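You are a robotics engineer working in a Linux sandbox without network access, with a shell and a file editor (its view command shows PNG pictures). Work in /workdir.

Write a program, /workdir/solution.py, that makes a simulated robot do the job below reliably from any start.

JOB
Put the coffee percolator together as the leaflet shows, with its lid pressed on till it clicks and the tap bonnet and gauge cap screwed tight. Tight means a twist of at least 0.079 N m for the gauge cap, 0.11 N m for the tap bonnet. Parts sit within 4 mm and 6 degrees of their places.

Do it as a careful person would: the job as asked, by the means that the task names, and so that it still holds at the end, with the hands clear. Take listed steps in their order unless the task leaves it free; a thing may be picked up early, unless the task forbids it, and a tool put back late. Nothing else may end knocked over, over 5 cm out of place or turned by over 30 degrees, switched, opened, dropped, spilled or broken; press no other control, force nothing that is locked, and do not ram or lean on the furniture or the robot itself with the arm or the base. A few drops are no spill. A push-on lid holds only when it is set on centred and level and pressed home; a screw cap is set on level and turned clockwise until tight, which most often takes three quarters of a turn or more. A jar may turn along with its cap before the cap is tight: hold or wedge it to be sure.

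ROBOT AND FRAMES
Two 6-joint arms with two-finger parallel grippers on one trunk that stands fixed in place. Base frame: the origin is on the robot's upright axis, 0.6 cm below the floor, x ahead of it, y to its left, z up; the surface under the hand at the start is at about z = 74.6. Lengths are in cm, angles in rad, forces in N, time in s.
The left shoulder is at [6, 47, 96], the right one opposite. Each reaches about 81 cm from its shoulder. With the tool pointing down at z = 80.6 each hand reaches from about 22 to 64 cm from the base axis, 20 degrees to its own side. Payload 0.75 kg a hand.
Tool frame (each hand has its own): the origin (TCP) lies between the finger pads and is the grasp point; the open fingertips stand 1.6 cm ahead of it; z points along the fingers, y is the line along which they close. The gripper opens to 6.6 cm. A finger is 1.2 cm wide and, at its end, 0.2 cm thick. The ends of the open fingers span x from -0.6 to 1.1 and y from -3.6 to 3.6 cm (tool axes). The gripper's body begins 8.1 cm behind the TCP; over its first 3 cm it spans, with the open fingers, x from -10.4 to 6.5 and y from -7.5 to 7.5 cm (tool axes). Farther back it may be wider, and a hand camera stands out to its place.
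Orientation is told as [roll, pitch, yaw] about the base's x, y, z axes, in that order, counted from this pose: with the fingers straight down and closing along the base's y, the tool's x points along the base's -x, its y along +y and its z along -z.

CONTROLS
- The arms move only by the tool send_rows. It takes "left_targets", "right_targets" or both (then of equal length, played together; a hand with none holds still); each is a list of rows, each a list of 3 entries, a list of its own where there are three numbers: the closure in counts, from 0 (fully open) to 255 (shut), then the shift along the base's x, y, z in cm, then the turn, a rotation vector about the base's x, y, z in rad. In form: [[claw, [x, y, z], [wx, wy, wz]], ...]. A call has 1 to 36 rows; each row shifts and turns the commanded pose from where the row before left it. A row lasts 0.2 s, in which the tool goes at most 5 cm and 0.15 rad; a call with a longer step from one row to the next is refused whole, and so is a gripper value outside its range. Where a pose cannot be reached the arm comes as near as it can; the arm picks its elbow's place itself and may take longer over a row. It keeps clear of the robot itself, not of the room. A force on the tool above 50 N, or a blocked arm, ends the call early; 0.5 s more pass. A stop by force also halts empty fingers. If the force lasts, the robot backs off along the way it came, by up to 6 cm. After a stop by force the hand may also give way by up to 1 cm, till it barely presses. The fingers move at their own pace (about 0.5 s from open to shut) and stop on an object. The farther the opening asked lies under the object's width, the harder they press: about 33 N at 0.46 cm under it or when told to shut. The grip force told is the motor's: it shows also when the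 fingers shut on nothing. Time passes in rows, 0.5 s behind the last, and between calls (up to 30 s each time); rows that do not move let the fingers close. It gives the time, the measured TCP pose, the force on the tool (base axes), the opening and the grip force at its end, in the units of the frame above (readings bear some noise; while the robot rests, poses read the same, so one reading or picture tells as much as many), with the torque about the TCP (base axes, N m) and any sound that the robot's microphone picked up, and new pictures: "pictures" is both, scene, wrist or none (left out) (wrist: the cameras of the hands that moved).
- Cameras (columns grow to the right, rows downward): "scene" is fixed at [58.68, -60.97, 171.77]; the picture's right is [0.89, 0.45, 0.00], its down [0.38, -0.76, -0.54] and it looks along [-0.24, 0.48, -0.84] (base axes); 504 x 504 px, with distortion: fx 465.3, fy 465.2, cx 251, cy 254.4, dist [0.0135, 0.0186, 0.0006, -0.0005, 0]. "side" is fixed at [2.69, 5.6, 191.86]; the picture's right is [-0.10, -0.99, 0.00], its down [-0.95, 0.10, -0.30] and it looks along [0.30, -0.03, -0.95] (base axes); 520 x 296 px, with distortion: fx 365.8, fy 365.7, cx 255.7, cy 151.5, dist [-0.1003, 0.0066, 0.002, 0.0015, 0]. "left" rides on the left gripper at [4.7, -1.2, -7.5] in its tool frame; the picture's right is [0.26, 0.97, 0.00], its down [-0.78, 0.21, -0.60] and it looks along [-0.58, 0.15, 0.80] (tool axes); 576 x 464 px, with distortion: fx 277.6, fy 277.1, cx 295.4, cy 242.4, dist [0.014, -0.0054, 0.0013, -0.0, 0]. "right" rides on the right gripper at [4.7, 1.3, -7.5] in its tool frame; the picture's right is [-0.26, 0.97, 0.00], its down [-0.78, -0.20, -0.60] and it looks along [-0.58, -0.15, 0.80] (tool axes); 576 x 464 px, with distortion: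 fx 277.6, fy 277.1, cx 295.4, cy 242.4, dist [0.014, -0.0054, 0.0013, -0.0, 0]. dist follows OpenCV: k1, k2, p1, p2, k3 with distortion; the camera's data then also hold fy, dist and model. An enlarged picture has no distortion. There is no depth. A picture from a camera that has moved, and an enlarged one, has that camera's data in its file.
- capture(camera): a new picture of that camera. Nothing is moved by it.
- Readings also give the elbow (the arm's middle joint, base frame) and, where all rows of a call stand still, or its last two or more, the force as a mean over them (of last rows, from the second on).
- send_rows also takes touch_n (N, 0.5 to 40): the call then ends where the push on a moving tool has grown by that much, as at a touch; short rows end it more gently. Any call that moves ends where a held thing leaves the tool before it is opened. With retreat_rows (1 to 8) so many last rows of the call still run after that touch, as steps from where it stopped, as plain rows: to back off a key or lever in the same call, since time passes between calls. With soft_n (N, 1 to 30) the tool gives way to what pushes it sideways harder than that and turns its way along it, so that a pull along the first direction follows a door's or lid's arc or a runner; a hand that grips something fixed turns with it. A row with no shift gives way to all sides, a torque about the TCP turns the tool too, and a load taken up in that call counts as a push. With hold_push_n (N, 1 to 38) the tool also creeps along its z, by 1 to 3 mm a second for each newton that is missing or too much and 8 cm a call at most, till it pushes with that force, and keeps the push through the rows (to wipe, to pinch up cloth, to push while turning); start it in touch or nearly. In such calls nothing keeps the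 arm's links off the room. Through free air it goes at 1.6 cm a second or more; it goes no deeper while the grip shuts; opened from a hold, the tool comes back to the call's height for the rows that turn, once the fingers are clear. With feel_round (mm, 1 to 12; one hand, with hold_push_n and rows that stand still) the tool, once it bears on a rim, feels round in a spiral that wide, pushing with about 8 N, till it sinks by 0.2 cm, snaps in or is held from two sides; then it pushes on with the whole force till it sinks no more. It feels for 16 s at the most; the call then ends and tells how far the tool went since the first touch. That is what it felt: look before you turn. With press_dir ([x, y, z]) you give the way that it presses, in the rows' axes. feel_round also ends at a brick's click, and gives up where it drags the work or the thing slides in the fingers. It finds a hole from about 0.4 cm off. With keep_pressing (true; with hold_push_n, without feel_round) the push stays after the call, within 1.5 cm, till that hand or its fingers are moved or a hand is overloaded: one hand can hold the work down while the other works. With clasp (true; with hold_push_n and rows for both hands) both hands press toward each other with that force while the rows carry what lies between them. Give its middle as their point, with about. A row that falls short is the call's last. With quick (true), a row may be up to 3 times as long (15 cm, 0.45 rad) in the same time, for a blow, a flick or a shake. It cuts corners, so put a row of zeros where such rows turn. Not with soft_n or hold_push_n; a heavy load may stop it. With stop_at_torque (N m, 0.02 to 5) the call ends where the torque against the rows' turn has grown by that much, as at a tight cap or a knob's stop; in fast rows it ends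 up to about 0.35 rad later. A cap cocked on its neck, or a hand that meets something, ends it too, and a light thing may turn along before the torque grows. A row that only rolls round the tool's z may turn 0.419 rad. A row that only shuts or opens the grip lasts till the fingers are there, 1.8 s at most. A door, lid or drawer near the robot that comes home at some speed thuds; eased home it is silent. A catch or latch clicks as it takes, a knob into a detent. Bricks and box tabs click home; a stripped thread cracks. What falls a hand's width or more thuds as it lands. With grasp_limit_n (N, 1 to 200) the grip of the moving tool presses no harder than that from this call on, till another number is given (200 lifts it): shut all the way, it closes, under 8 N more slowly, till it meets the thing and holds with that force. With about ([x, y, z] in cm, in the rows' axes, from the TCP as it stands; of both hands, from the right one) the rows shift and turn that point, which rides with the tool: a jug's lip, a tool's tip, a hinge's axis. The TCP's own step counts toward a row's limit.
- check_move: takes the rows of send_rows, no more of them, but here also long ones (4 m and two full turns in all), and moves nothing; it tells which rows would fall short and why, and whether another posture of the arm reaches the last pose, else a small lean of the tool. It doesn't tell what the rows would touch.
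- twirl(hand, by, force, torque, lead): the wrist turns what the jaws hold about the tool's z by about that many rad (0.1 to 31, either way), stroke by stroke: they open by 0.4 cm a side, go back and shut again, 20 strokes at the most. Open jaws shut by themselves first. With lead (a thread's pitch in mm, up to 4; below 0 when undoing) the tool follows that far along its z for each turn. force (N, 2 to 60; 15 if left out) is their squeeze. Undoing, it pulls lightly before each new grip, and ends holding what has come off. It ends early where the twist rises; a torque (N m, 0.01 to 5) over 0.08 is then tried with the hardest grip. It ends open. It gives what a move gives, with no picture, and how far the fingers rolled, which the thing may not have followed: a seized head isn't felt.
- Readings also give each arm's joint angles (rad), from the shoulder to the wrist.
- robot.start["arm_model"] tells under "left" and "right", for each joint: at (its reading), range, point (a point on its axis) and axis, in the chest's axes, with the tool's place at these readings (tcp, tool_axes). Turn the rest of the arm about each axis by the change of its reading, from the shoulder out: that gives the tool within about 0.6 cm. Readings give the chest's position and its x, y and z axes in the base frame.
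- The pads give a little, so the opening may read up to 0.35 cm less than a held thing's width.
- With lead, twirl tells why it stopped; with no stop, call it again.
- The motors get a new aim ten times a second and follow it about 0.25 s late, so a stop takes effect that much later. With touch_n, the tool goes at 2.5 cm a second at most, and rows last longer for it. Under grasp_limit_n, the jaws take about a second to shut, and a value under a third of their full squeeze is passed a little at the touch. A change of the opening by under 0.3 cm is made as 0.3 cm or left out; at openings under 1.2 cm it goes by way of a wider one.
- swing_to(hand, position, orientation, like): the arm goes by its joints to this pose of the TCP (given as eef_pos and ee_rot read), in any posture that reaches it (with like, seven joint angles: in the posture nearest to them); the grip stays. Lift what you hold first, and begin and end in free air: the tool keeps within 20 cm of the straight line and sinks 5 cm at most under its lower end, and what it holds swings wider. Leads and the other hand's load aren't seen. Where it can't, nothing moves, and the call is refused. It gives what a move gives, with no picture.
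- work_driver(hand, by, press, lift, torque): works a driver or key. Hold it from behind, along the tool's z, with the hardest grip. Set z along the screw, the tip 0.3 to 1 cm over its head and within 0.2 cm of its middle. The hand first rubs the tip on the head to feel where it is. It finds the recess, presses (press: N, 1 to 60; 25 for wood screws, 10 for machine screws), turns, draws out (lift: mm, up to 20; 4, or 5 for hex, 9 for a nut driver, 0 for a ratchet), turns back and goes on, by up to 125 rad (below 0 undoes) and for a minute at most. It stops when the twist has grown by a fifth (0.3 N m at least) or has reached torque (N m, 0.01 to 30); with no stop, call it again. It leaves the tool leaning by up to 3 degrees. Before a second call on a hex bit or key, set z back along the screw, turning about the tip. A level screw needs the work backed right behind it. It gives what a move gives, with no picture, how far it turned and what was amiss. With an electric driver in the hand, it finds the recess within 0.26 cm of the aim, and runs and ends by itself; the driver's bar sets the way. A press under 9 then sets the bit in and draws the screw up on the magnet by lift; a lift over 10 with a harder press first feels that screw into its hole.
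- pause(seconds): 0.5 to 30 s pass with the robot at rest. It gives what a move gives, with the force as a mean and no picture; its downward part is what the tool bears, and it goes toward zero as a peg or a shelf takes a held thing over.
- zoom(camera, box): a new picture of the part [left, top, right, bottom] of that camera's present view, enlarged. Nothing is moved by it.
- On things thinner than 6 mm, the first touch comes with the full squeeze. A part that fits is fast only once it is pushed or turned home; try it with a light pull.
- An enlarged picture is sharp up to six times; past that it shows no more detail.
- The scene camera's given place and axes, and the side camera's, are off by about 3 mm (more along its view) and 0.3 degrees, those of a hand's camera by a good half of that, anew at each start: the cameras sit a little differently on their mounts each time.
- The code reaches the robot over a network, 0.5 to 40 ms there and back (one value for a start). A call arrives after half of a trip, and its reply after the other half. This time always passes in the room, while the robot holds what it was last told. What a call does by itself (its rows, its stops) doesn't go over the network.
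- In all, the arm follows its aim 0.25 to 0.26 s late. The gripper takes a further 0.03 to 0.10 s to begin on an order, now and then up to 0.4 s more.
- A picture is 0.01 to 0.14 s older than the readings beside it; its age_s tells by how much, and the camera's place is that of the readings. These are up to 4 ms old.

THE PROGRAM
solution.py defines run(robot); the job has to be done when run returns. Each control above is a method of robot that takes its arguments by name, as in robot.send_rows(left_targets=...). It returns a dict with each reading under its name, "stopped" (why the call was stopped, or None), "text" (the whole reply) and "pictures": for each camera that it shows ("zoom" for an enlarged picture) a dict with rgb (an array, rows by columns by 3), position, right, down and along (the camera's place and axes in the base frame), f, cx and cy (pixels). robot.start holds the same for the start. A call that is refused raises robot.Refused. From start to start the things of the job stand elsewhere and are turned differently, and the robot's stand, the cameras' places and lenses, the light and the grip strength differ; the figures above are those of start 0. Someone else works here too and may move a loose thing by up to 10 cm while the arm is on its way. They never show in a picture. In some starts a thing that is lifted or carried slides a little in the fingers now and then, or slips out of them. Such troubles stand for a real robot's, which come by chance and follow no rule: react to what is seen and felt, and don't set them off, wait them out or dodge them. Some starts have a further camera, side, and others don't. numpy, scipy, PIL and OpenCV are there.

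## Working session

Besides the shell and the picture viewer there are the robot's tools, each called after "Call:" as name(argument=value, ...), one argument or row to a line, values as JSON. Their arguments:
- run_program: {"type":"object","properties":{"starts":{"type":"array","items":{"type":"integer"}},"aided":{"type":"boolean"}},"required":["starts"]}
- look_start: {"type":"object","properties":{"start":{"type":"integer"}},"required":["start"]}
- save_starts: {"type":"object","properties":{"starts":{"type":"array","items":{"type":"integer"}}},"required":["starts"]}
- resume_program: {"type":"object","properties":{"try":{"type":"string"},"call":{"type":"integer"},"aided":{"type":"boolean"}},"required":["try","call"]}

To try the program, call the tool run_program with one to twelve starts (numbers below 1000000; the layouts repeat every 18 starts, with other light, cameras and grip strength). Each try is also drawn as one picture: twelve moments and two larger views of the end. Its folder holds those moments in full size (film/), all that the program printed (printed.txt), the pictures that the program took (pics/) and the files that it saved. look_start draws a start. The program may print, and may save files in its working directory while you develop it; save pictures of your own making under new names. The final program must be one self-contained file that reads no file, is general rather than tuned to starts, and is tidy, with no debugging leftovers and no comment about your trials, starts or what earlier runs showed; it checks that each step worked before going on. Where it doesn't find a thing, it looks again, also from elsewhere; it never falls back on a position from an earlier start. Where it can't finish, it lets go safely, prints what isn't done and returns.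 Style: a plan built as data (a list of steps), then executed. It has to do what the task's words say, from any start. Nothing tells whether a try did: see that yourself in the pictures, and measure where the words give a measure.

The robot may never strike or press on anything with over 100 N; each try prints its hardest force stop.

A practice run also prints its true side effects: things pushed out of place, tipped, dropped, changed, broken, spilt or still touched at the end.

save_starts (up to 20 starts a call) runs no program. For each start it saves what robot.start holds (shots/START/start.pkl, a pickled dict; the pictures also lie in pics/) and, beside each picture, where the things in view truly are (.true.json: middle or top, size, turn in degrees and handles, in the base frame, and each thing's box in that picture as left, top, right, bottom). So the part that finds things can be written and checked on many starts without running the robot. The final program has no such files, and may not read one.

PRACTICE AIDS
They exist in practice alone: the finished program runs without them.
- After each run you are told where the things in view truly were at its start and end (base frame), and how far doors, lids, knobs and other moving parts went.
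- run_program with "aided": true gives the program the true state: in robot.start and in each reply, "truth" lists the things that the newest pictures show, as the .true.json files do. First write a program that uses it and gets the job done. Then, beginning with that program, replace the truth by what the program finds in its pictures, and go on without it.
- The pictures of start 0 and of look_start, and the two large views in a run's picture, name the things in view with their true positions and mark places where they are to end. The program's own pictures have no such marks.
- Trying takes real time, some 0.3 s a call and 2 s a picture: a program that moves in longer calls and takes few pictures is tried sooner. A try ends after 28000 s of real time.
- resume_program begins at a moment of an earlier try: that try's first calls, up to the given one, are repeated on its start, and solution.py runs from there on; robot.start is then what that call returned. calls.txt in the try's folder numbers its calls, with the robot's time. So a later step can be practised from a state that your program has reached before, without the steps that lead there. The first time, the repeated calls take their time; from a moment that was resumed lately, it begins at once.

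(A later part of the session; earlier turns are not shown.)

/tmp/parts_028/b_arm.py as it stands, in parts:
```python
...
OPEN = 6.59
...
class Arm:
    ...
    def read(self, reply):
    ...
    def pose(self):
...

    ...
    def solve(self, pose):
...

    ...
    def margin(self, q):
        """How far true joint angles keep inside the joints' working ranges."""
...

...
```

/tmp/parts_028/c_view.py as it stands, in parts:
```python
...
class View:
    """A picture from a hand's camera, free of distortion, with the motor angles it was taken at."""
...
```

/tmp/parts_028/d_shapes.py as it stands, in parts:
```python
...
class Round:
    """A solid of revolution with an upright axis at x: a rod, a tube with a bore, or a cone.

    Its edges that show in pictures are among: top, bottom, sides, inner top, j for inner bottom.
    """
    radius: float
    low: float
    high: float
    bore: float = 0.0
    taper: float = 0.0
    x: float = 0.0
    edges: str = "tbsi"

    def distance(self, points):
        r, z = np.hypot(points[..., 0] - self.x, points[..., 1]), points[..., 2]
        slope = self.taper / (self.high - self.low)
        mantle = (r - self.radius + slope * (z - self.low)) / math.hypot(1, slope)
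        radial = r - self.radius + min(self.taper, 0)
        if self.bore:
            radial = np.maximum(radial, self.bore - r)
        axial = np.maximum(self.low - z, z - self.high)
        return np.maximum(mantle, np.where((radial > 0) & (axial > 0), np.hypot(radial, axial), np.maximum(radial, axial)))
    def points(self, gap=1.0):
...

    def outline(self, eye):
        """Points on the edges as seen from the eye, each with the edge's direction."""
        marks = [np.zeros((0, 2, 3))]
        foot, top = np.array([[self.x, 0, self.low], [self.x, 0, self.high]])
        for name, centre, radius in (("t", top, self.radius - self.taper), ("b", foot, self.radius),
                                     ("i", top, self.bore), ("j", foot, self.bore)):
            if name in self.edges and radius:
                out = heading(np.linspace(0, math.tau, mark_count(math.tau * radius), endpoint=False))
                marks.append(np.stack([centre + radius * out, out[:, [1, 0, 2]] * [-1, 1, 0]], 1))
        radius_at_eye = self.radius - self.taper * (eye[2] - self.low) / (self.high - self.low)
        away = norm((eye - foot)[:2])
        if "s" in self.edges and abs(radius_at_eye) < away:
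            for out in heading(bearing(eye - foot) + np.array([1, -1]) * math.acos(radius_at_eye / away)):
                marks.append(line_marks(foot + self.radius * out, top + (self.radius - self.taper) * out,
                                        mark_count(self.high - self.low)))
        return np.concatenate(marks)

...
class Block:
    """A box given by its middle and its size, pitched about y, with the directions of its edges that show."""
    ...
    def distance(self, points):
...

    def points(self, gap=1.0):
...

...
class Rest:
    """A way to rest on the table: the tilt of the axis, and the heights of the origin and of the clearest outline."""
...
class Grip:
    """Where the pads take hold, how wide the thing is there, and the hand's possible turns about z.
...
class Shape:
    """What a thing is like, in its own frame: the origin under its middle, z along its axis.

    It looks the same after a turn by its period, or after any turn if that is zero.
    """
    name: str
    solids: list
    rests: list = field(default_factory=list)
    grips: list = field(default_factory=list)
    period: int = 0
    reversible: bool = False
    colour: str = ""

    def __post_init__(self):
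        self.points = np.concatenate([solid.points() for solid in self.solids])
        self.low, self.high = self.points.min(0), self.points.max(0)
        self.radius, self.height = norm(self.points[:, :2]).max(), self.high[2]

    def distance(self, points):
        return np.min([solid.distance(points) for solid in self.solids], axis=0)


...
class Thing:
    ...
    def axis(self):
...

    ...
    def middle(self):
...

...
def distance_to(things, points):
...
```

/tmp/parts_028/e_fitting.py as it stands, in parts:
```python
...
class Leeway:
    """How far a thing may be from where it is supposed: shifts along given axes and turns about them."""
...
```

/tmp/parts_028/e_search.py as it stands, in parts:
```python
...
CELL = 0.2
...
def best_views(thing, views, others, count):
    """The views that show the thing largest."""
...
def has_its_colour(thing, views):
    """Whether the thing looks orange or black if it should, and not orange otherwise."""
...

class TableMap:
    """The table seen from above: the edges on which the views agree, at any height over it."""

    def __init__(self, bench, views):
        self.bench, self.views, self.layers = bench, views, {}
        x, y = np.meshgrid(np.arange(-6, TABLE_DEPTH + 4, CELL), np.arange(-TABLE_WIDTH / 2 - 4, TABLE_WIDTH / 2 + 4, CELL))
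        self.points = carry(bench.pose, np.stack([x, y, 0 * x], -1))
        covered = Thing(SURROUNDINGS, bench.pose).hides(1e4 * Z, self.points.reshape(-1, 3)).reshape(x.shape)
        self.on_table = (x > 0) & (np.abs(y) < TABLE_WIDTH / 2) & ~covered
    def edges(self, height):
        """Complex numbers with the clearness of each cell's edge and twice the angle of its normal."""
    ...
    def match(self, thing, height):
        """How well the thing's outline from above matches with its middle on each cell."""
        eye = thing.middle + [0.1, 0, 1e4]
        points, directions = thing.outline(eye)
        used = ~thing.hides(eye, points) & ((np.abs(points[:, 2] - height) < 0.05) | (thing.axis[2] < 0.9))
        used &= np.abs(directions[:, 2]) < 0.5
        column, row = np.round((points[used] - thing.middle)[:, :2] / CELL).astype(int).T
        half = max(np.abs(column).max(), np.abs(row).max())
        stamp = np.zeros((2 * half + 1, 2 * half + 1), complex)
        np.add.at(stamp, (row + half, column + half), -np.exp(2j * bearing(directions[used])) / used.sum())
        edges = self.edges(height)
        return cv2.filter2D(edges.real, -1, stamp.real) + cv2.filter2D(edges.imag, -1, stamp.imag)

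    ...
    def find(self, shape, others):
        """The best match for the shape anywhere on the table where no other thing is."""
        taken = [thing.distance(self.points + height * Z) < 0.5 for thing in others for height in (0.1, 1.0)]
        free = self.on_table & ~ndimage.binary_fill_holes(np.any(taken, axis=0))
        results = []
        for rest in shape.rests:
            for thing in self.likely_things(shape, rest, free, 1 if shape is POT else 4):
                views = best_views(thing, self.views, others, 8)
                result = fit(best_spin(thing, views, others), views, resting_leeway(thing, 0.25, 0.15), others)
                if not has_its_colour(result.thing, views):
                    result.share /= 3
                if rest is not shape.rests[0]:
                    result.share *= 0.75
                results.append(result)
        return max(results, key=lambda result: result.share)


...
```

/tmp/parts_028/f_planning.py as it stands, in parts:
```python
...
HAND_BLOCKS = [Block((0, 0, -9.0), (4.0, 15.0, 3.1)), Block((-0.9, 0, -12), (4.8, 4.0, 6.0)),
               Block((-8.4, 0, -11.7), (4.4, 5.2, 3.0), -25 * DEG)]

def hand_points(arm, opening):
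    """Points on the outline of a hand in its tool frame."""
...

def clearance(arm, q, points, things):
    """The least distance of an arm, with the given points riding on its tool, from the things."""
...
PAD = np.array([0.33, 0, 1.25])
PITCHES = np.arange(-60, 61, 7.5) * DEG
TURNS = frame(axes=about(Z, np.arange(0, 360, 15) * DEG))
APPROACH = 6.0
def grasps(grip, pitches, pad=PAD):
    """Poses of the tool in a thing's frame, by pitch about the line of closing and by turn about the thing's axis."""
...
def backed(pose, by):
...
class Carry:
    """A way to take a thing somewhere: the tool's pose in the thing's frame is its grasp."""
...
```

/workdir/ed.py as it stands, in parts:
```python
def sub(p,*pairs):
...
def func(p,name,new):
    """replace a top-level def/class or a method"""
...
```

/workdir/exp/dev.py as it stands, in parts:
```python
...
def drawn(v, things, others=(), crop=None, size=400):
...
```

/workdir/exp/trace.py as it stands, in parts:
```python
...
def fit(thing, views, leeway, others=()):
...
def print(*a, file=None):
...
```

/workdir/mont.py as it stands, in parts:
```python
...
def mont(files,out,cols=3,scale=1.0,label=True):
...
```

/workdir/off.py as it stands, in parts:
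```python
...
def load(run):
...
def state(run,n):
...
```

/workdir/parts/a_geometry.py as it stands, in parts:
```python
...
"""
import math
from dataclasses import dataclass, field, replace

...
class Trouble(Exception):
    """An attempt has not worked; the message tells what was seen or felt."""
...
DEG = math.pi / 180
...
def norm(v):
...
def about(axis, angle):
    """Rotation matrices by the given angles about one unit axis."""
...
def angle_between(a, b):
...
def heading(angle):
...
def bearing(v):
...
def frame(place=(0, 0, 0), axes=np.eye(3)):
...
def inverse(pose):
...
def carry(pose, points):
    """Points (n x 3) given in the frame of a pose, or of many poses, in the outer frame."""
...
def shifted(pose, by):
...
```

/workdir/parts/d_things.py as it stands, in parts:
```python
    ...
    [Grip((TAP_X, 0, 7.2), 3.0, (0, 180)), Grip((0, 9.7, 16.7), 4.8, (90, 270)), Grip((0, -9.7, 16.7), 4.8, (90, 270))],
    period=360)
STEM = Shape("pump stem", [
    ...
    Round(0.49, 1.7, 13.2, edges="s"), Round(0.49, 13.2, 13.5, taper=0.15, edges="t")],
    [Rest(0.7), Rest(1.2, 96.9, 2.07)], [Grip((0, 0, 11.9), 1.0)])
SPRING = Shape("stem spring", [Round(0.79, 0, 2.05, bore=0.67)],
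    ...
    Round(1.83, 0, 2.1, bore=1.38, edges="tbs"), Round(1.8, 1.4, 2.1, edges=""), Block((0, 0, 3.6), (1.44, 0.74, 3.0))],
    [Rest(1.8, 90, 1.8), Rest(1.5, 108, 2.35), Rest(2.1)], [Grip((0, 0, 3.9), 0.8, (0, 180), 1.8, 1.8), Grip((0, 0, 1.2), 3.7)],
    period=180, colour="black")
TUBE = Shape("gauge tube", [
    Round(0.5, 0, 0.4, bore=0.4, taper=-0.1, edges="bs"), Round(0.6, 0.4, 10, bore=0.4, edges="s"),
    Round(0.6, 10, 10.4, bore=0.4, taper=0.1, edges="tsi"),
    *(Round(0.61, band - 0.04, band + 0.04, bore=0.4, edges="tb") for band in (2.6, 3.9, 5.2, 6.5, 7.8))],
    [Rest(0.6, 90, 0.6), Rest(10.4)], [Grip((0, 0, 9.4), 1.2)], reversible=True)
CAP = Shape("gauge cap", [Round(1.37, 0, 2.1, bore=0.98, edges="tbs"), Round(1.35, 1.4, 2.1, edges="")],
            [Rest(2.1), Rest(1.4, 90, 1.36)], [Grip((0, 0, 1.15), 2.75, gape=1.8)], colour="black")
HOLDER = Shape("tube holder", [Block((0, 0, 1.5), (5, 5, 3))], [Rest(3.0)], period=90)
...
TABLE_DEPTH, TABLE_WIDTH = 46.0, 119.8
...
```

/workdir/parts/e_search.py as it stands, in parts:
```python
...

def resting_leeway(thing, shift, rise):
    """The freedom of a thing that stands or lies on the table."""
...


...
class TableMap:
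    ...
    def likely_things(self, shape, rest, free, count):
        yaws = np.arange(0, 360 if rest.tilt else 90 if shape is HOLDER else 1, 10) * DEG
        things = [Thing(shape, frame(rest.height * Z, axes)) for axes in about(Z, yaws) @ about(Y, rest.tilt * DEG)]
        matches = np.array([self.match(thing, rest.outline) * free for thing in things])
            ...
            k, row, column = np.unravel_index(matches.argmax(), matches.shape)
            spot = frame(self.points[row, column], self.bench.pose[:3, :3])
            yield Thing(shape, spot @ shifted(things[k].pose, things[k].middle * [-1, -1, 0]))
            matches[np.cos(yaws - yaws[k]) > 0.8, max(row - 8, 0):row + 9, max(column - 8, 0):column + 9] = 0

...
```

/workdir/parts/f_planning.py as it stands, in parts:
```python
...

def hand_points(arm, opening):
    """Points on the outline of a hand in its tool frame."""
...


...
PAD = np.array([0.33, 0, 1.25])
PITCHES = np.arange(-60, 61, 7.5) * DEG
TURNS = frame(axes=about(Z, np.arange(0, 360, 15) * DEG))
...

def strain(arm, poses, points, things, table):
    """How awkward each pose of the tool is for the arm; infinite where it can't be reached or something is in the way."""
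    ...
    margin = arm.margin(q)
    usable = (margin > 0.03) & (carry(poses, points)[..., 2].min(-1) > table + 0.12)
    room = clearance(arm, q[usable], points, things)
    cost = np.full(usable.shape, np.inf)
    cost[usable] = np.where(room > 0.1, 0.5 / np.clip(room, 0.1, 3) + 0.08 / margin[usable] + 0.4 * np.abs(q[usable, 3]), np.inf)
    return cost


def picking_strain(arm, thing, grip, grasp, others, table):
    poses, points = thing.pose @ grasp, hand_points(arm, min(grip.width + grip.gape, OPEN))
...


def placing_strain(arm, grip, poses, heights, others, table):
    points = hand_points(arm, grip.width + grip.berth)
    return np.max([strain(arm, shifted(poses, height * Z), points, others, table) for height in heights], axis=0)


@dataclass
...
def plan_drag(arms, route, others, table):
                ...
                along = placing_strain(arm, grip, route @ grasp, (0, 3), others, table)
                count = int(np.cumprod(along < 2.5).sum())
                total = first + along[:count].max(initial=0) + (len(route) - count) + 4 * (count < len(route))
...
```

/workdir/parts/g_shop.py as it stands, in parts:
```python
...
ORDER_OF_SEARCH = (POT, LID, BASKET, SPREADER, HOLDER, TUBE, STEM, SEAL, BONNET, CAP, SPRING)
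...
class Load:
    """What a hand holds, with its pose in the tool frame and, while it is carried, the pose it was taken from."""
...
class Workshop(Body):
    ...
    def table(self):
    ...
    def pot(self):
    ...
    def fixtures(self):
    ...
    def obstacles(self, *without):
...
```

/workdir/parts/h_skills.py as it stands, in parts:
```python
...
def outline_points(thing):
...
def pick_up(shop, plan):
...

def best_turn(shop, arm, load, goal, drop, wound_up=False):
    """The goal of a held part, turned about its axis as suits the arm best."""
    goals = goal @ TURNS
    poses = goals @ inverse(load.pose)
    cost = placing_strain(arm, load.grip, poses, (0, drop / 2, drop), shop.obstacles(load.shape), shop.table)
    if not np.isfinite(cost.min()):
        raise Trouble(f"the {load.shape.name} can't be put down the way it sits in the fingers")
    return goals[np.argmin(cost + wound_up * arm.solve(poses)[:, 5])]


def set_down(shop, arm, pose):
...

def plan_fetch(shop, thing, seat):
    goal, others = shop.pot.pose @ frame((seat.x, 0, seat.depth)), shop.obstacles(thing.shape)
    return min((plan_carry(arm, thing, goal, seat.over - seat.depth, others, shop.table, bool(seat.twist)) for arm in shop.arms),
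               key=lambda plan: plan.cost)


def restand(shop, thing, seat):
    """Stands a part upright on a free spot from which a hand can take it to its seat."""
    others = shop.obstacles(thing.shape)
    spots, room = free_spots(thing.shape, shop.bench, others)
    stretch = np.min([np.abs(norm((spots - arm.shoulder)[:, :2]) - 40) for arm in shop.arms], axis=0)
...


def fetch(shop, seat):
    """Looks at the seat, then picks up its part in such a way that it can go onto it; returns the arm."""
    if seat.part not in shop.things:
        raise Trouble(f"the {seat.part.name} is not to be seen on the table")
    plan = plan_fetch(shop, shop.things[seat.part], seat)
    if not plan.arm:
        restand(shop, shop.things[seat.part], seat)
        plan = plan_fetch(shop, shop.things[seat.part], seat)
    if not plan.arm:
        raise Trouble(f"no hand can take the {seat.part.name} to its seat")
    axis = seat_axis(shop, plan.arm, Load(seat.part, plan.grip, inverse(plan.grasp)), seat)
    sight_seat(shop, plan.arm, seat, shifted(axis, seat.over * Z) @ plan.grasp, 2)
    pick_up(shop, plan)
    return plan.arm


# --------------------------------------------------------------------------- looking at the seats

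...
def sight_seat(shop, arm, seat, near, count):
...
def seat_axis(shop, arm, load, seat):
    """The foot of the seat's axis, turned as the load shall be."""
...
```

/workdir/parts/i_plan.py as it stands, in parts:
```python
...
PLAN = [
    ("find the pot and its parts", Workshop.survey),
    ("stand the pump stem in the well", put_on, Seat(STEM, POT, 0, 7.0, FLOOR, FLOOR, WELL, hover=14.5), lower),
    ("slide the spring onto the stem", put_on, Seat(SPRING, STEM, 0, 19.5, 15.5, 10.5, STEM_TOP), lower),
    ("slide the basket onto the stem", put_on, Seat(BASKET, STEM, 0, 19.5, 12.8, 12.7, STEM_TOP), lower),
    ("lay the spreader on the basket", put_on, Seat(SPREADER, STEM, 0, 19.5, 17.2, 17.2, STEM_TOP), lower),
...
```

View /workdir/v/a.png

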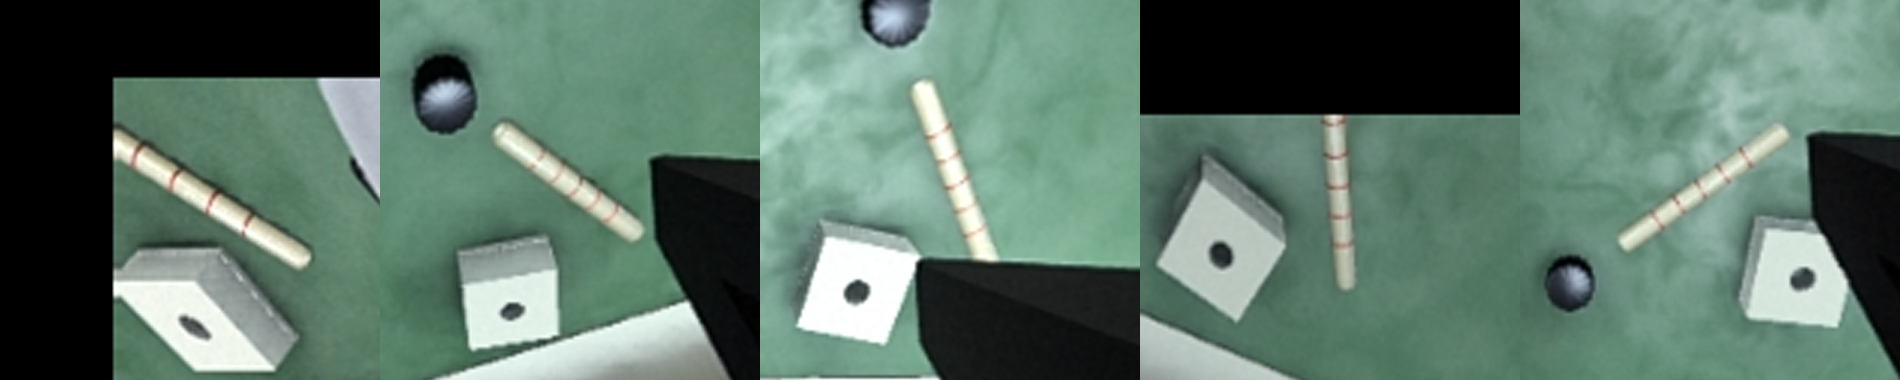

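```bash
cd /workdir && cp -r parts /tmp/parts_029 && cat > e.py <<'E'
from ed import *
# shapes
sub('d_shapes.py','''inner top, j for inner bottom.
    """''','''inner top, j for inner bottom.
    Fine ones show only to an eye within sight.
    """''','''    edges: str = "tbsi"
''','''    edges: str = "tbsi"
    sight: float = math.inf
''','''            if name in self.edges and radius:''','''            if name in self.edges and radius and norm(eye - centre) < self.sight:''',
'''    It looks the same after a turn by its period, or after any turn if that is zero.
''','''    It looks the same after a turn by its period, or after any turn if that is zero.
    It is surely there where a close view bears out so large a share of its edges.
''','''    colour: str = ""
''','''    colour: str = ""
    sure: float = 0.27
''')
sub('d_things.py','bore=0.4, edges="tb") for band','bore=0.4, edges="tb", sight=20) for band',
'    period=360)','    period=360, sure=0.16)','period=180, colour="black")','period=180, colour="black", sure=0.16)',
'''            [Rest(2.1), Rest(1.4, 90, 1.36)], [Grip((0, 0, 1.15), 2.75, gape=1.8)], colour="black")''',
'''            [Rest(2.1), Rest(1.4, 90, 1.36)], [Grip((0, 0, 1.15), 2.75, gape=1.8)], colour="black", sure=0.16)''')
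sub('e_search.py','''        column, row = np.round((points[used] - thing.middle)[:, :2] / CELL).astype(int).T
        half = max(np.abs(column).max(), np.abs(row).max())
        stamp = np.zeros((2 * half + 1, 2 * half + 1), complex)
        np.add.at(stamp, (row + half, column + half), -np.exp(2j * bearing(directions[used])) / used.sum())
''','''        offsets, wanted = points[used] - thing.middle, -np.exp(2j * bearing(directions[used])) / used.sum()
        beyond = prolongations(thing)
        column, row = np.round(np.concatenate([offsets, *(offsets + beyond[:, None])])[:, :2] / CELL).astype(int).T
        half = max(np.abs(column).max(), np.abs(row).max())
        stamp = np.zeros((2 * half + 1, 2 * half + 1), complex)
        np.add.at(stamp, (row + half, column + half), np.concatenate([wanted] + [-0.35 * wanted] * len(beyond)))
''','''class TableMap:''','''def prolongations(thing):
    """The shifts that prolong a lying rod; unlike a line of the furniture, its edges must not go on there."""
    is_rod = thing.shape.height > 8 and abs(thing.axis[2]) < 0.5
    return np.outer([1, -1] if is_rod else [], (thing.shape.height + 1) * heading(bearing(thing.axis)))


class TableMap:''','''                if not has_its_colour(result.thing, views):
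                    result.share /= 3
''','''                for shift in prolongations(result.thing):
                    farther = Thing(shape, shifted(result.thing.pose, shift))
                    result.share -= 0.5 * fit(farther, views, Leeway((0.04, 0.04, 0)), others).share
                if not has_its_colour(result.thing, views):
                    result.share /= 3
''')
sub('f_planning.py','''               Block((-8.4, 0, -11.7), (4.4, 5.2, 3.0), -25 * DEG)]''','''               Block((-4.1, 0, -9.8), (4.4, 4.0, 2.4), -25 * DEG), Block((-8.4, 0, -11.7), (4.4, 5.2, 3.0), -25 * DEG)]''')
E
python3 e.py; cat >> off.py <<'E'
def log_of(run):
    L=[]
    with open(f'runs/{run}/log.pkl','rb') as f:
        try:
            while True:
                x=pickle.load(f); L+=x if isinstance(x,list) else [x]
        except EOFError: return L
def tour_views(L,shop,end):
    views=[]; T={}
    for a in shop.arms: a.load=None
    for n in range(end-15,end+1):
        name,k,r=L[n]
        for t in r.get('truth') or []: T[t['name']]=t
        for a in shop.arms:
            if 'left_eef_pos' in r: a.read(r)
            if a.side in r['pictures'] and name=='send_rows': views.append(View(a,r['pictures'][a.side]))
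    return views,T
E
cat > t11.py <<'E'
from off import *
for run,ns in (('029_start3',(16,588,613,665)),('029_start2',(16,112))):
  L=log_of(run)
  for n in ns:
    shop,step,extra=state(run,n); views,T=tour_views(L,shop,n)
    others=[shop.fixtures()[0]]+[t for s,t in shop.things.items() if s in ORDER_OF_SEARCH[:5]]
    t0=time.time(); r=TableMap(shop.bench,views).find(TUBE,others)
    tube=Thing(TUBE,shifted(shop.things[HOLDER].pose,.5*Z))
    print(run,n,'%.2f'%r.share,r.thing.middle-T['gauge tube']['centre'],'holder %.2f'%fit(tube,best_views(tube,views,others,8),Leeway((.15,.15,.05)),others).share,time.time()-t0)
E
python3 t11.py
```

```text
029_start3 16 0.41 [12.47 92.25 -5.07] holder 0.34 8.117725133895874
029_start3 588 0.35 [0.6  0.17 0.04] holder 0.04 6.813944101333618
029_start3 613 0.36 [ 0.63  0.13 -0.08] holder 0.05 6.951667070388794
029_start3 665 0.36 [0.6  0.18 0.02] holder 0.04 7.05502724647522
029_start2 16 0.13 [ 7.34 92.99 -4.74] holder 0.25 7.938164949417114
029_start2 112 0.22 [ 13.36 -18.54  -4.81] holder 0.23 7.842350482940674
```

```bash
cd /workdir && cat > t11.py <<'E'
from off import *
ims=[]
for run,ns in (('029_start3',(16,588)),('029_start2',(112,))):
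  L=log_of(run)
  for n in ns:
    shop,step,extra=state(run,n); views,T=tour_views(L,shop,n)
    others=[shop.fixtures()[0]]+[t for s,t in shop.things.items() if s in ORDER_OF_SEARCH[:5]]
    r=TableMap(shop.bench,views).find(TUBE,others); bv=best_views(r.thing,views,others,8)
    print([round(fit(Thing(TUBE,shifted(r.thing.pose,s)),bv,Leeway((.04,.04,0)),others).share,2) for s in [0*Z,*prolongations(r.thing)]], r.count)
    ims+=[drawn(v,[r.thing],others,crop=2.2,size=320) for v in bv[:2]]
mont(ims,'v/a.png',6)
E
python3 t11.py
```

```text
[np.float64(0.69), np.float64(0.06), np.float64(0.52)] 436.7781069889428
[np.float64(0.39), np.float64(0.02), np.float64(0.03)] 392.0105017238984
[np.float64(0.42), np.float64(0.27), np.float64(0.13)] 265.3532576824511
```

View /workdir/v/a.png

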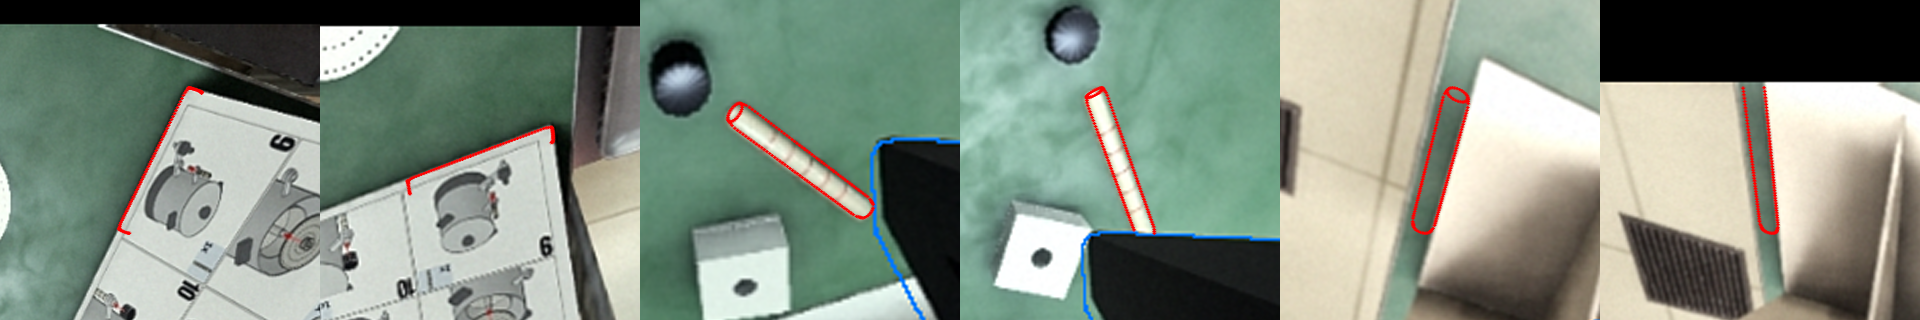

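```bash
cd /workdir && cat > e.py <<'E'
from ed import *
sub('e_search.py','''                for shift in prolongations(result.thing):
                    farther = Thing(shape, shifted(result.thing.pose, shift))
                    result.share -= 0.5 * fit(farther, views, Leeway((0.04, 0.04, 0)), others).share
''','''                result.share -= max((share_shown(Thing(shape, shifted(result.thing.pose, shift)), views, others)
                                     for shift in prolongations(result.thing)), default=0)
''')
open('parts/e_fitting.py','a').write('''

def share_shown(thing, views, others):
    """How far the views bear out that the thing is just there."""
    return fit(thing, views, Leeway((0.04, 0.04, 0.04)), others).share
''')
sub('f_planning.py','PITCHES = np.arange(-60, 61, 7.5) * DEG','PITCHES, MAX_LEAN = np.arange(-180, 180, 7.5) * DEG, 68 * DEG',
'''    usable = (margin > 0.03) & (carry(poses, points)[..., 2].min(-1) > table + 0.12)
''','''    usable = (margin > 0.03) & (lean(poses) < MAX_LEAN)
    usable[usable] = carry(poses[usable], points)[..., 2].min(-1) > table + 0.12
''','''def strain(arm''','''def lean(pose):
    return angle_between(pose[..., :3, 2], -Z)


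def strain(arm''','0.08 / margin[usable]','0.12 / margin[usable]','along < 2.5','along < 3')
func('f_planning.py','picking_strain','''
def worst_strain(arm, stages, points, things, table):
    """The greatest strain over the stages of each move."""
    cost = np.zeros(stages[0].shape[:-2])
    for poses in stages:
        left = np.isfinite(cost)
        if left.any():
            cost[left] = np.maximum(cost[left], strain(arm, poses[left], points, things, table))
    return cost


def picking_strain(arm, thing, grip, grasp, others, table):
    poses, points = thing.pose @ grasp, hand_points(arm, min(grip.width + grip.gape, OPEN))
    stages = poses, backed(poses, APPROACH), shifted(poses, 4 * Z), backed(poses, APPROACH / 2)
    cost = worst_strain(arm, stages, points, others, table) + 10 * np.abs(poses[..., 2, 1])
    left = np.isfinite(cost)
    cost[left] += np.where(thing.shape.distance(carry(grasp[left], points)).min(-1) > 0.05, 0, np.inf)
    return cost
''')
func('f_planning.py','placing_strain','''
def placing_strain(arm, grip, poses, heights, others, table):
    points = hand_points(arm, grip.width + grip.berth)
    return worst_strain(arm, [shifted(poses, height * Z) for height in heights], points, others, table)
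''')
func('f_planning.py','plan_carry','''
def pickings(arms, thing, grips, others, table, on_axis=False):
    """For each arm, grip and pitch, the least awkward way to lift the thing; the best come first."""
    ends, ways = [thing], []
    if thing.shape.reversible and thing.axis[2] < 0.9:
        ends.append(Thing(thing.shape, thing.pose @ frame(thing.shape.height * Z, about(X, math.pi))))
    for arm, end, grip in itertools.product(arms, ends, grips):
        options = grasps(grip, np.zeros(1), PAD * Z) if on_axis else grasps(grip, PITCHES)
        for costs, choices in zip(picking_strain(arm, end, grip, options, others, table), options):
            if np.isfinite(costs.min()):
                ways.append(Carry(costs.min() + 3 / grip.gape, arm, end, grip, choices[costs.argmin()]))
    return sorted(ways, key=lambda way: way.cost)


def plan_carry(ways, goal, drop, others, table):
    """The best of the ways to lift a thing with which it can also be lowered onto the goal from so high above."""
    best = Carry(np.inf)
    for way in ways:
        poses = goal @ TURNS @ way.grasp
        costs = way.cost + 3 * lean(poses) ** 2 + 10 * np.abs(poses[:, 2, 1])
        hopeful = costs < best.cost
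        costs = costs[hopeful] + placing_strain(way.arm, way.grip, poses[hopeful], (0, drop, drop / 2), others, table)
        if costs.min(initial=np.inf) < best.cost:
            best = replace(way, cost=costs.min())
    return best
''')
sub('f_planning.py','def hand_points(arm, opening):','@functools.lru_cache(64)\ndef hand_points(arm, opening):')
sub('a_geometry.py','import math\n','import functools\nimport itertools\nimport math\n')
sub('d_shapes.py','''    It is surely there where''','''    Its spare grips serve only to move it about on the table.
    It is surely there where''','''    period: int = 0
''','''    spare_grips: list = field(default_factory=list)
    period: int = 0
''')
sub('d_things.py','''[Grip((0, 0, 11.9), 1.0)])''','''[Grip((0, 0, 11.9), 1.0)], [Grip((0, 0, 6.0), 1.0)])''',
'''    [Rest(1.8, 90, 1.8), Rest(1.5, 108, 2.35), Rest(2.1)], [Grip((0, 0, 3.9), 0.8, (0, 180), 1.8, 1.8), Grip((0, 0, 1.2), 3.7)],''',
'''    [Rest(1.8, 90, 1.8), Rest(1.5, 108, 2.35), Rest(2.1)],
    [Grip((0, 0, 3.9), 0.8, (0, 180), 1.8, 1.8)], [Grip((0, 0, 1.2), 3.7)],''',
'''[Grip((0, 0, 9.4), 1.2)], reversible''','''[Grip((0, 0, 9.4), 1.2)], [Grip((0, 0, 5.2), 1.2)], reversible''')
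func('h_skills.py','best_turn','''
def best_turn(shop, arm, load, goal, drop, wound_up=False):
    """The goal of a held part, turned about its axis as suits the arm best."""
    goals = goal @ TURNS
    poses = goals @ inverse(load.pose)
    cost = placing_strain(arm, load.grip, poses, (0, drop, drop / 2), shop.obstacles(load.shape), shop.table)
    if not np.isfinite(cost.min()):
        raise Trouble(f"the {load.shape.name} can't be put down the way it sits in the fingers")
    return goals[np.argmin(cost + 10 * np.abs(poses[:, 2, 1]) + wound_up * arm.solve(poses)[:, 5])]
''')
func('h_skills.py','plan_fetch','''
def plan_fetch(shop, thing, seat):
    """The best way to take a part from where it is straight to its seat."""
    others = shop.obstacles(thing.shape)
    ways = pickings(shop.arms, thing, thing.shape.grips, others, shop.table, on_axis=bool(seat.twist))
    return plan_carry(ways, shop.pot.pose @ frame((seat.x, 0, seat.depth)), seat.over - seat.depth, others, shop.table)
''')
func('h_skills.py','restand','''
def plan_stopover(shop, thing, seat):
    """A way to take a part to a free spot from which it can go on, and its pose there.

    It is stood up there if that can be done, and else laid so that it can be stood up next.
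    """
    def ways_to_lift(part):
        grips = shape.grips + shape.spare_grips
        return pickings(shop.arms, part, grips + [replace(grip, gape=0.9) for grip in grips], others, shop.table)

    def can_go_on(part):
        if plan_fetch(shop, part, seat).arm:
            return True
        upright = frame([*part.middle[:2], shop.table])
        return part.axis[2] < 0.9 and plan_carry(ways_to_lift(part), upright, 4.5, others, shop.table).arm

    shape, others = thing.shape, shop.obstacles(thing.shape)
    ways, spots = ways_to_lift(thing), free_spots(thing, shop.arms, shop.bench, others)
    lying = [rest for rest in shape.rests if 45 < rest.tilt < 135][:1]
    for rest, spot in itertools.product([Rest(0), *lying], spots):
        goals = [resting(shape, rest, spot, yaw) for yaw in np.arange(0, 360 if rest.tilt else 1, 30) * DEG]
        goals = [goal for goal in goals if distance_to(others, outline_points(goal)).min() > 1.4]
        plans = [plan_carry(ways, goal.pose, 4.5, others, shop.table) for goal in goals]
        for plan, goal in sorted(zip(plans, goals), key=lambda pair: pair[0].cost):
            if plan.arm and can_go_on(goal):
                return plan, goal.pose
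    raise Trouble(f"no hand can take the {shape.name} the way it lies")
''')
func('h_skills.py','fetch','''
def fetch(shop, seat):
    """Looks at the seat, then picks up its part in such a way that it can go onto it; returns the arm."""
    if seat.part not in shop.things:
        raise Trouble(f"the {seat.part.name} is not to be seen on the table")
    stopovers = 0
    while not (plan := plan_fetch(shop, shop.things[seat.part], seat)).arm:
        if (stopovers := stopovers + 1) > 3:
            raise Trouble(f"no hand can take the {seat.part.name} to its seat")
        plan, goal = plan_stopover(shop, shop.things[seat.part], seat)
        pick_up(shop, plan)
        set_down(shop, plan.arm, best_turn(shop, plan.arm, plan.arm.load, goal, 4.5))
    axis = seat_axis(shop, plan.arm, Load(seat.part, plan.grip, inverse(plan.grasp)), seat)
    sight_seat(shop, plan.arm, seat, shifted(axis, seat.over * Z) @ plan.grasp, 2)
    pick_up(shop, plan)
    return plan.arm
''')
func('f_planning.py','free_spots','''
def free_spots(thing, arms, bench, others):
    """Places on the table with room for the thing, some way apart; the handiest come first."""
    radius = thing.shape.radius
    x, y = np.meshgrid(np.arange(radius + 4, TABLE_DEPTH, 2.0), np.arange(-50, 51, 2.0))
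    spots = carry(bench.pose, np.stack([x, y, 0 * x], -1).reshape(-1, 3))
    ring = radius * heading(np.arange(0, math.tau, 0.4))
    points = np.concatenate([share * ring + height * Z for share in (0.3, 1) for height in (0.3, 7, 15)])
    room = distance_to(others, spots[:, None] + points).min(1)
    stretch = np.min([np.abs(norm((spots - arm.shoulder)[:, :2]) - 40) for arm in arms], axis=0)
    costs = np.where(room > 1.5, 0.1 * norm(spots - thing.place) + 0.1 * stretch - room, np.inf)
    chosen = []
    while np.isfinite(costs.min()):
        chosen.append(spots[costs.argmin()])
        costs[norm(spots - chosen[-1]) < 4.5] = np.inf
    return chosen
''')
sub('e_search.py','''def resting_leeway(''','''def resting(shape, rest, spot, yaw):
    """A thing at rest with its middle over a spot of the table."""
    axes = about(Z, yaw) @ about(Y, rest.tilt * DEG)
    return Thing(shape, frame(spot + rest.height * Z - axes[:, 2] * [1, 1, 0] * shape.height / 2, axes))


def resting_leeway(''','''[Thing(shape, frame(rest.height * Z, axes)) for axes in about(Z, yaws) @ about(Y, rest.tilt * DEG)]''',
'''[resting(shape, rest, np.zeros(3), yaw) for yaw in yaws]''','''            spot = frame(self.points[row, column], self.bench.pose[:3, :3])
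            yield Thing(shape, spot @ shifted(things[k].pose, things[k].middle * [-1, -1, 0]))
''','''            yield Thing(shape, frame(self.points[row, column], self.bench.pose[:3, :3]) @ things[k].pose)
''')
E
python3 e.py; cat > t11.py <<'E'
from off import *
for run,n,k in (('029_start1',410,7),('029_start3',613,8)):
    shop,step,extra=state(run,n); seat=PLAN[k][2]
    for i in range(3):
        t0=time.time(); th=shop.things[seat.part]; p=plan_fetch(shop,th,seat); print(th.middle,th.axis,'direct',p.cost,time.time()-t0)
        if p.arm: break
        p,g=plan_stopover(shop,th,seat); print(' stop',p.cost,p.grip.place,p.grip.gape,lean(p.thing.pose@p.grasp)/DEG,time.time()-t0); shop.things[seat.part]=Thing(seat.part,g)
E
python3 t11.py
```

```text
[ 40.38 -41.62  75.44] [ 0.92 -0.39  0.02] direct inf 0.003265857696533203
 stop 2.854908743906023 (0, 0, 1.2) 2.2 3.3135295967634537 2.861823797225952
[ 38.96 -39.29  75.61] [-0.87 -0.5   0.  ] direct inf 0.0013728141784667969
 stop 8.498433134780461 (0, 0, 1.2) 2.2 46.92048285812907 0.4584329128265381
[ 43.05 -31.34  76.36] [0. 0. 1.] direct 2.6363906714585275 0.04032468795776367
[ 41.41 -35.43  75.38] [-0.89 -0.46  0.  ] direct inf 0.0433506965637207Traceback (most recent call last):
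  File "/workdir/t11.py", line 7, in <module>
    p,g=plan_stopover(shop,th,seat); print(' stop',p.cost,p.grip.place,p.grip.gape,lean(p.thing.pose@p.grasp)/DEG,time.time()-t0); shop.things[seat.part]=Thing(seat.part,g)
        ~~~~~~~~~~~~~^^^^^^^^^^^^^^
  File "/workdir/parts/h_skills.py", line 215, in plan_stopover
    raise Trouble(f"no hand can take the {shape.name} the way it lies")
off.Trouble: no hand can take the gauge tube the way it lies
```

```bash
cd /workdir && cat > t11.py <<'E'
from off import *
shop,step,extra=state('029_start3',613); th=shop.things[TUBE]; others=shop.obstacles(TUBE)
for o in others: print(o.shape.name,o.middle,'%.1f'%o.distance(outline_points(th)).min())
grips=TUBE.grips+TUBE.spare_grips; print(grips)
W=pickings(shop.arms,th,grips+[replace(g,gape=.9) for g in grips],others,shop.table); print(len(W),shop.table,th.pose)
E
python3 t11.py
```

```text
surroundings [27.55 -0.   87.94] 6.0
robot's stand [ 0.  0. 42.] 6.0
percolator pot [42.34  0.51 84.73] 6.0
tube holder [ 46.16 -40.63  76.3 ] 2.7
gauge cap [ 33.63 -39.55  75.88] 2.2
pump stem [42.41  0.48 87.36] 6.0
stem spring [42.34  0.51 86.25] 6.0
coffee basket [42.34  0.51 89.68] 6.0
water spreader [42.34  0.51 92.63] 6.0
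percolator lid [42.34  0.51 96.23] 6.0
tap seal [24.84  0.56 83.83] 6.0
tap bonnet [24.84  0.56 85.38] 6.0
[Grip(place=(0, 0, 9.4), width=1.2, turns=(0, 15, 30, 45, 60, 75, 90, 105, 120, 135, 150, 165, 180, 195, 210, 225, 240, 255, 270, 285, 300, 315, 330, 345), gape=2.2, berth=1.0), Grip(place=(0, 0, 5.2), width=1.2, turns=(0, 15, 30, 45, 60, 75, 90, 105, 120, 135, 150, 165, 180, 195, 210, 225, 240, 255, 270, 285, 300, 315, 330, 345), gape=2.2, berth=1.0)]
48 74.65060390007302 [[ -0.     0.46  -0.89  46.02]
 [ -0.    -0.89  -0.46 -33.04]
 [ -1.    -0.     0.    75.38]
 [  0.     0.     0.     1.  ]]
```

```bash
cd /workdir && cat > t11.py <<'E'
from off import *
shop,step,extra=state('029_start3',613); th=shop.things[TUBE]; others=shop.obstacles(TUBE); seat=PLAN[8][2]
W=pickings(shop.arms,th,TUBE.grips,others,shop.table); print([round(np.arctan2(w.grasp[2,0],-w.grasp[2,2])/DEG) for w in W])
spots=free_spots(th,shop.arms,shop.bench,others); print(np.array(spots[:3]))
for yaw in range(0,360,60):
    g=resting(TUBE,TUBE.rests[0],spots[0],yaw*DEG);  W=pickings(shop.arms,g,TUBE.grips,others,shop.table); print(yaw,sorted({round(np.arctan2(w.grasp[2,0],-w.grasp[2,2])/DEG) for w in W}))
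goal=shop.pot.pose@frame((seat.x,0,seat.depth)); g=TUBE.grips[0]
for arm in shop.arms:
  for p in (-45,-30,0,30,45):
    P=goal@grasps(g,np.array([p*DEG]))[0]; q=arm.solve(P); ok=arm.margin(q)>.03; pts=hand_points(arm,2.2)
    print(arm.side,p,ok.sum(),clearance(arm,q[ok],pts,others) if ok.any() else '')
E
python3 t11.py
```

```text
[98, 90, 105, 82, -82, -105, -90, 105, 98, 75, 112, -75]
[[ 42.76 -30.74  74.65]
 [ 38.95 -26.56  74.65]
 [ 45.04 -24.84  74.65]]
0 [-105, -98, -90, -82, -75, 75, 82, 90, 98, 105]
60 [-105, -98, -90, -82, -75, 75, 82, 90, 98, 105]
120 [-105, -98, -90, -82, -75, 75, 82, 90, 98, 105]
180 [-105, -98, -90, -82, -75, 75, 82, 90, 98, 105]
240 [-105, -98, -90, -82, -75, 75, 82, 90, 98, 105]
300 [-105, -98, -90, -82, -75, 75, 82, 90, 98, 105]
left -45 14 [-0.22 -0.21 -0.22 -0.15  0.    0.2   0.2   0.2   0.2   0.2   0.2   0.2   0.2   0.2 ]
left -30 15 [ 0.23 -0.01 -0.01 -0.01  0.23  0.23  0.23  0.23  0.23  0.23  0.23  0.23  0.23  0.23  0.23]
left 0 22 [0.38 0.38 0.38 0.38 0.38 0.38 0.38 0.38 0.38 0.38 0.38 0.38 0.38 0.38 0.38 0.38 0.38 0.38 0.38 0.38 0.38 0.38]
left 30 14 [ 0.23  0.23  0.23  0.23 -0.13 -0.17 -0.17 -0.17  0.23  0.23  0.23  0.23  0.23  0.23]
left 45 14 [ 0.21  0.21  0.21 -0.55 -0.28 -0.55 -0.28 -0.09  0.21  0.21  0.21  0.21  0.21  0.21]
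right -45 13 [ 0.2   0.2   0.2   0.2   0.2   0.2   0.2   0.2   0.2   0.   -0.15 -0.22 -0.21]
right -30 14 [ 0.23  0.23  0.23  0.23  0.23  0.23  0.23  0.23  0.23  0.23 -0.01 -0.01 -0.01  0.23]
right 0 23 [0.38 0.38 0.38 0.38 0.38 0.38 0.38 0.38 0.38 0.38 0.38 0.38 0.38 0.38 0.38 0.38 0.38 0.38 0.38 0.38 0.38 0.38 0.38]
right 30 13 [ 0.23  0.23  0.23  0.23  0.23  0.23  0.23 -0.17 -0.17 -0.17 -0.13  0.23  0.23]
right 45 13 [ 0.21  0.21  0.21  0.21  0.21  0.21  0.21 -0.09 -0.28 -0.55 -0.28  0.21  0.21]
```

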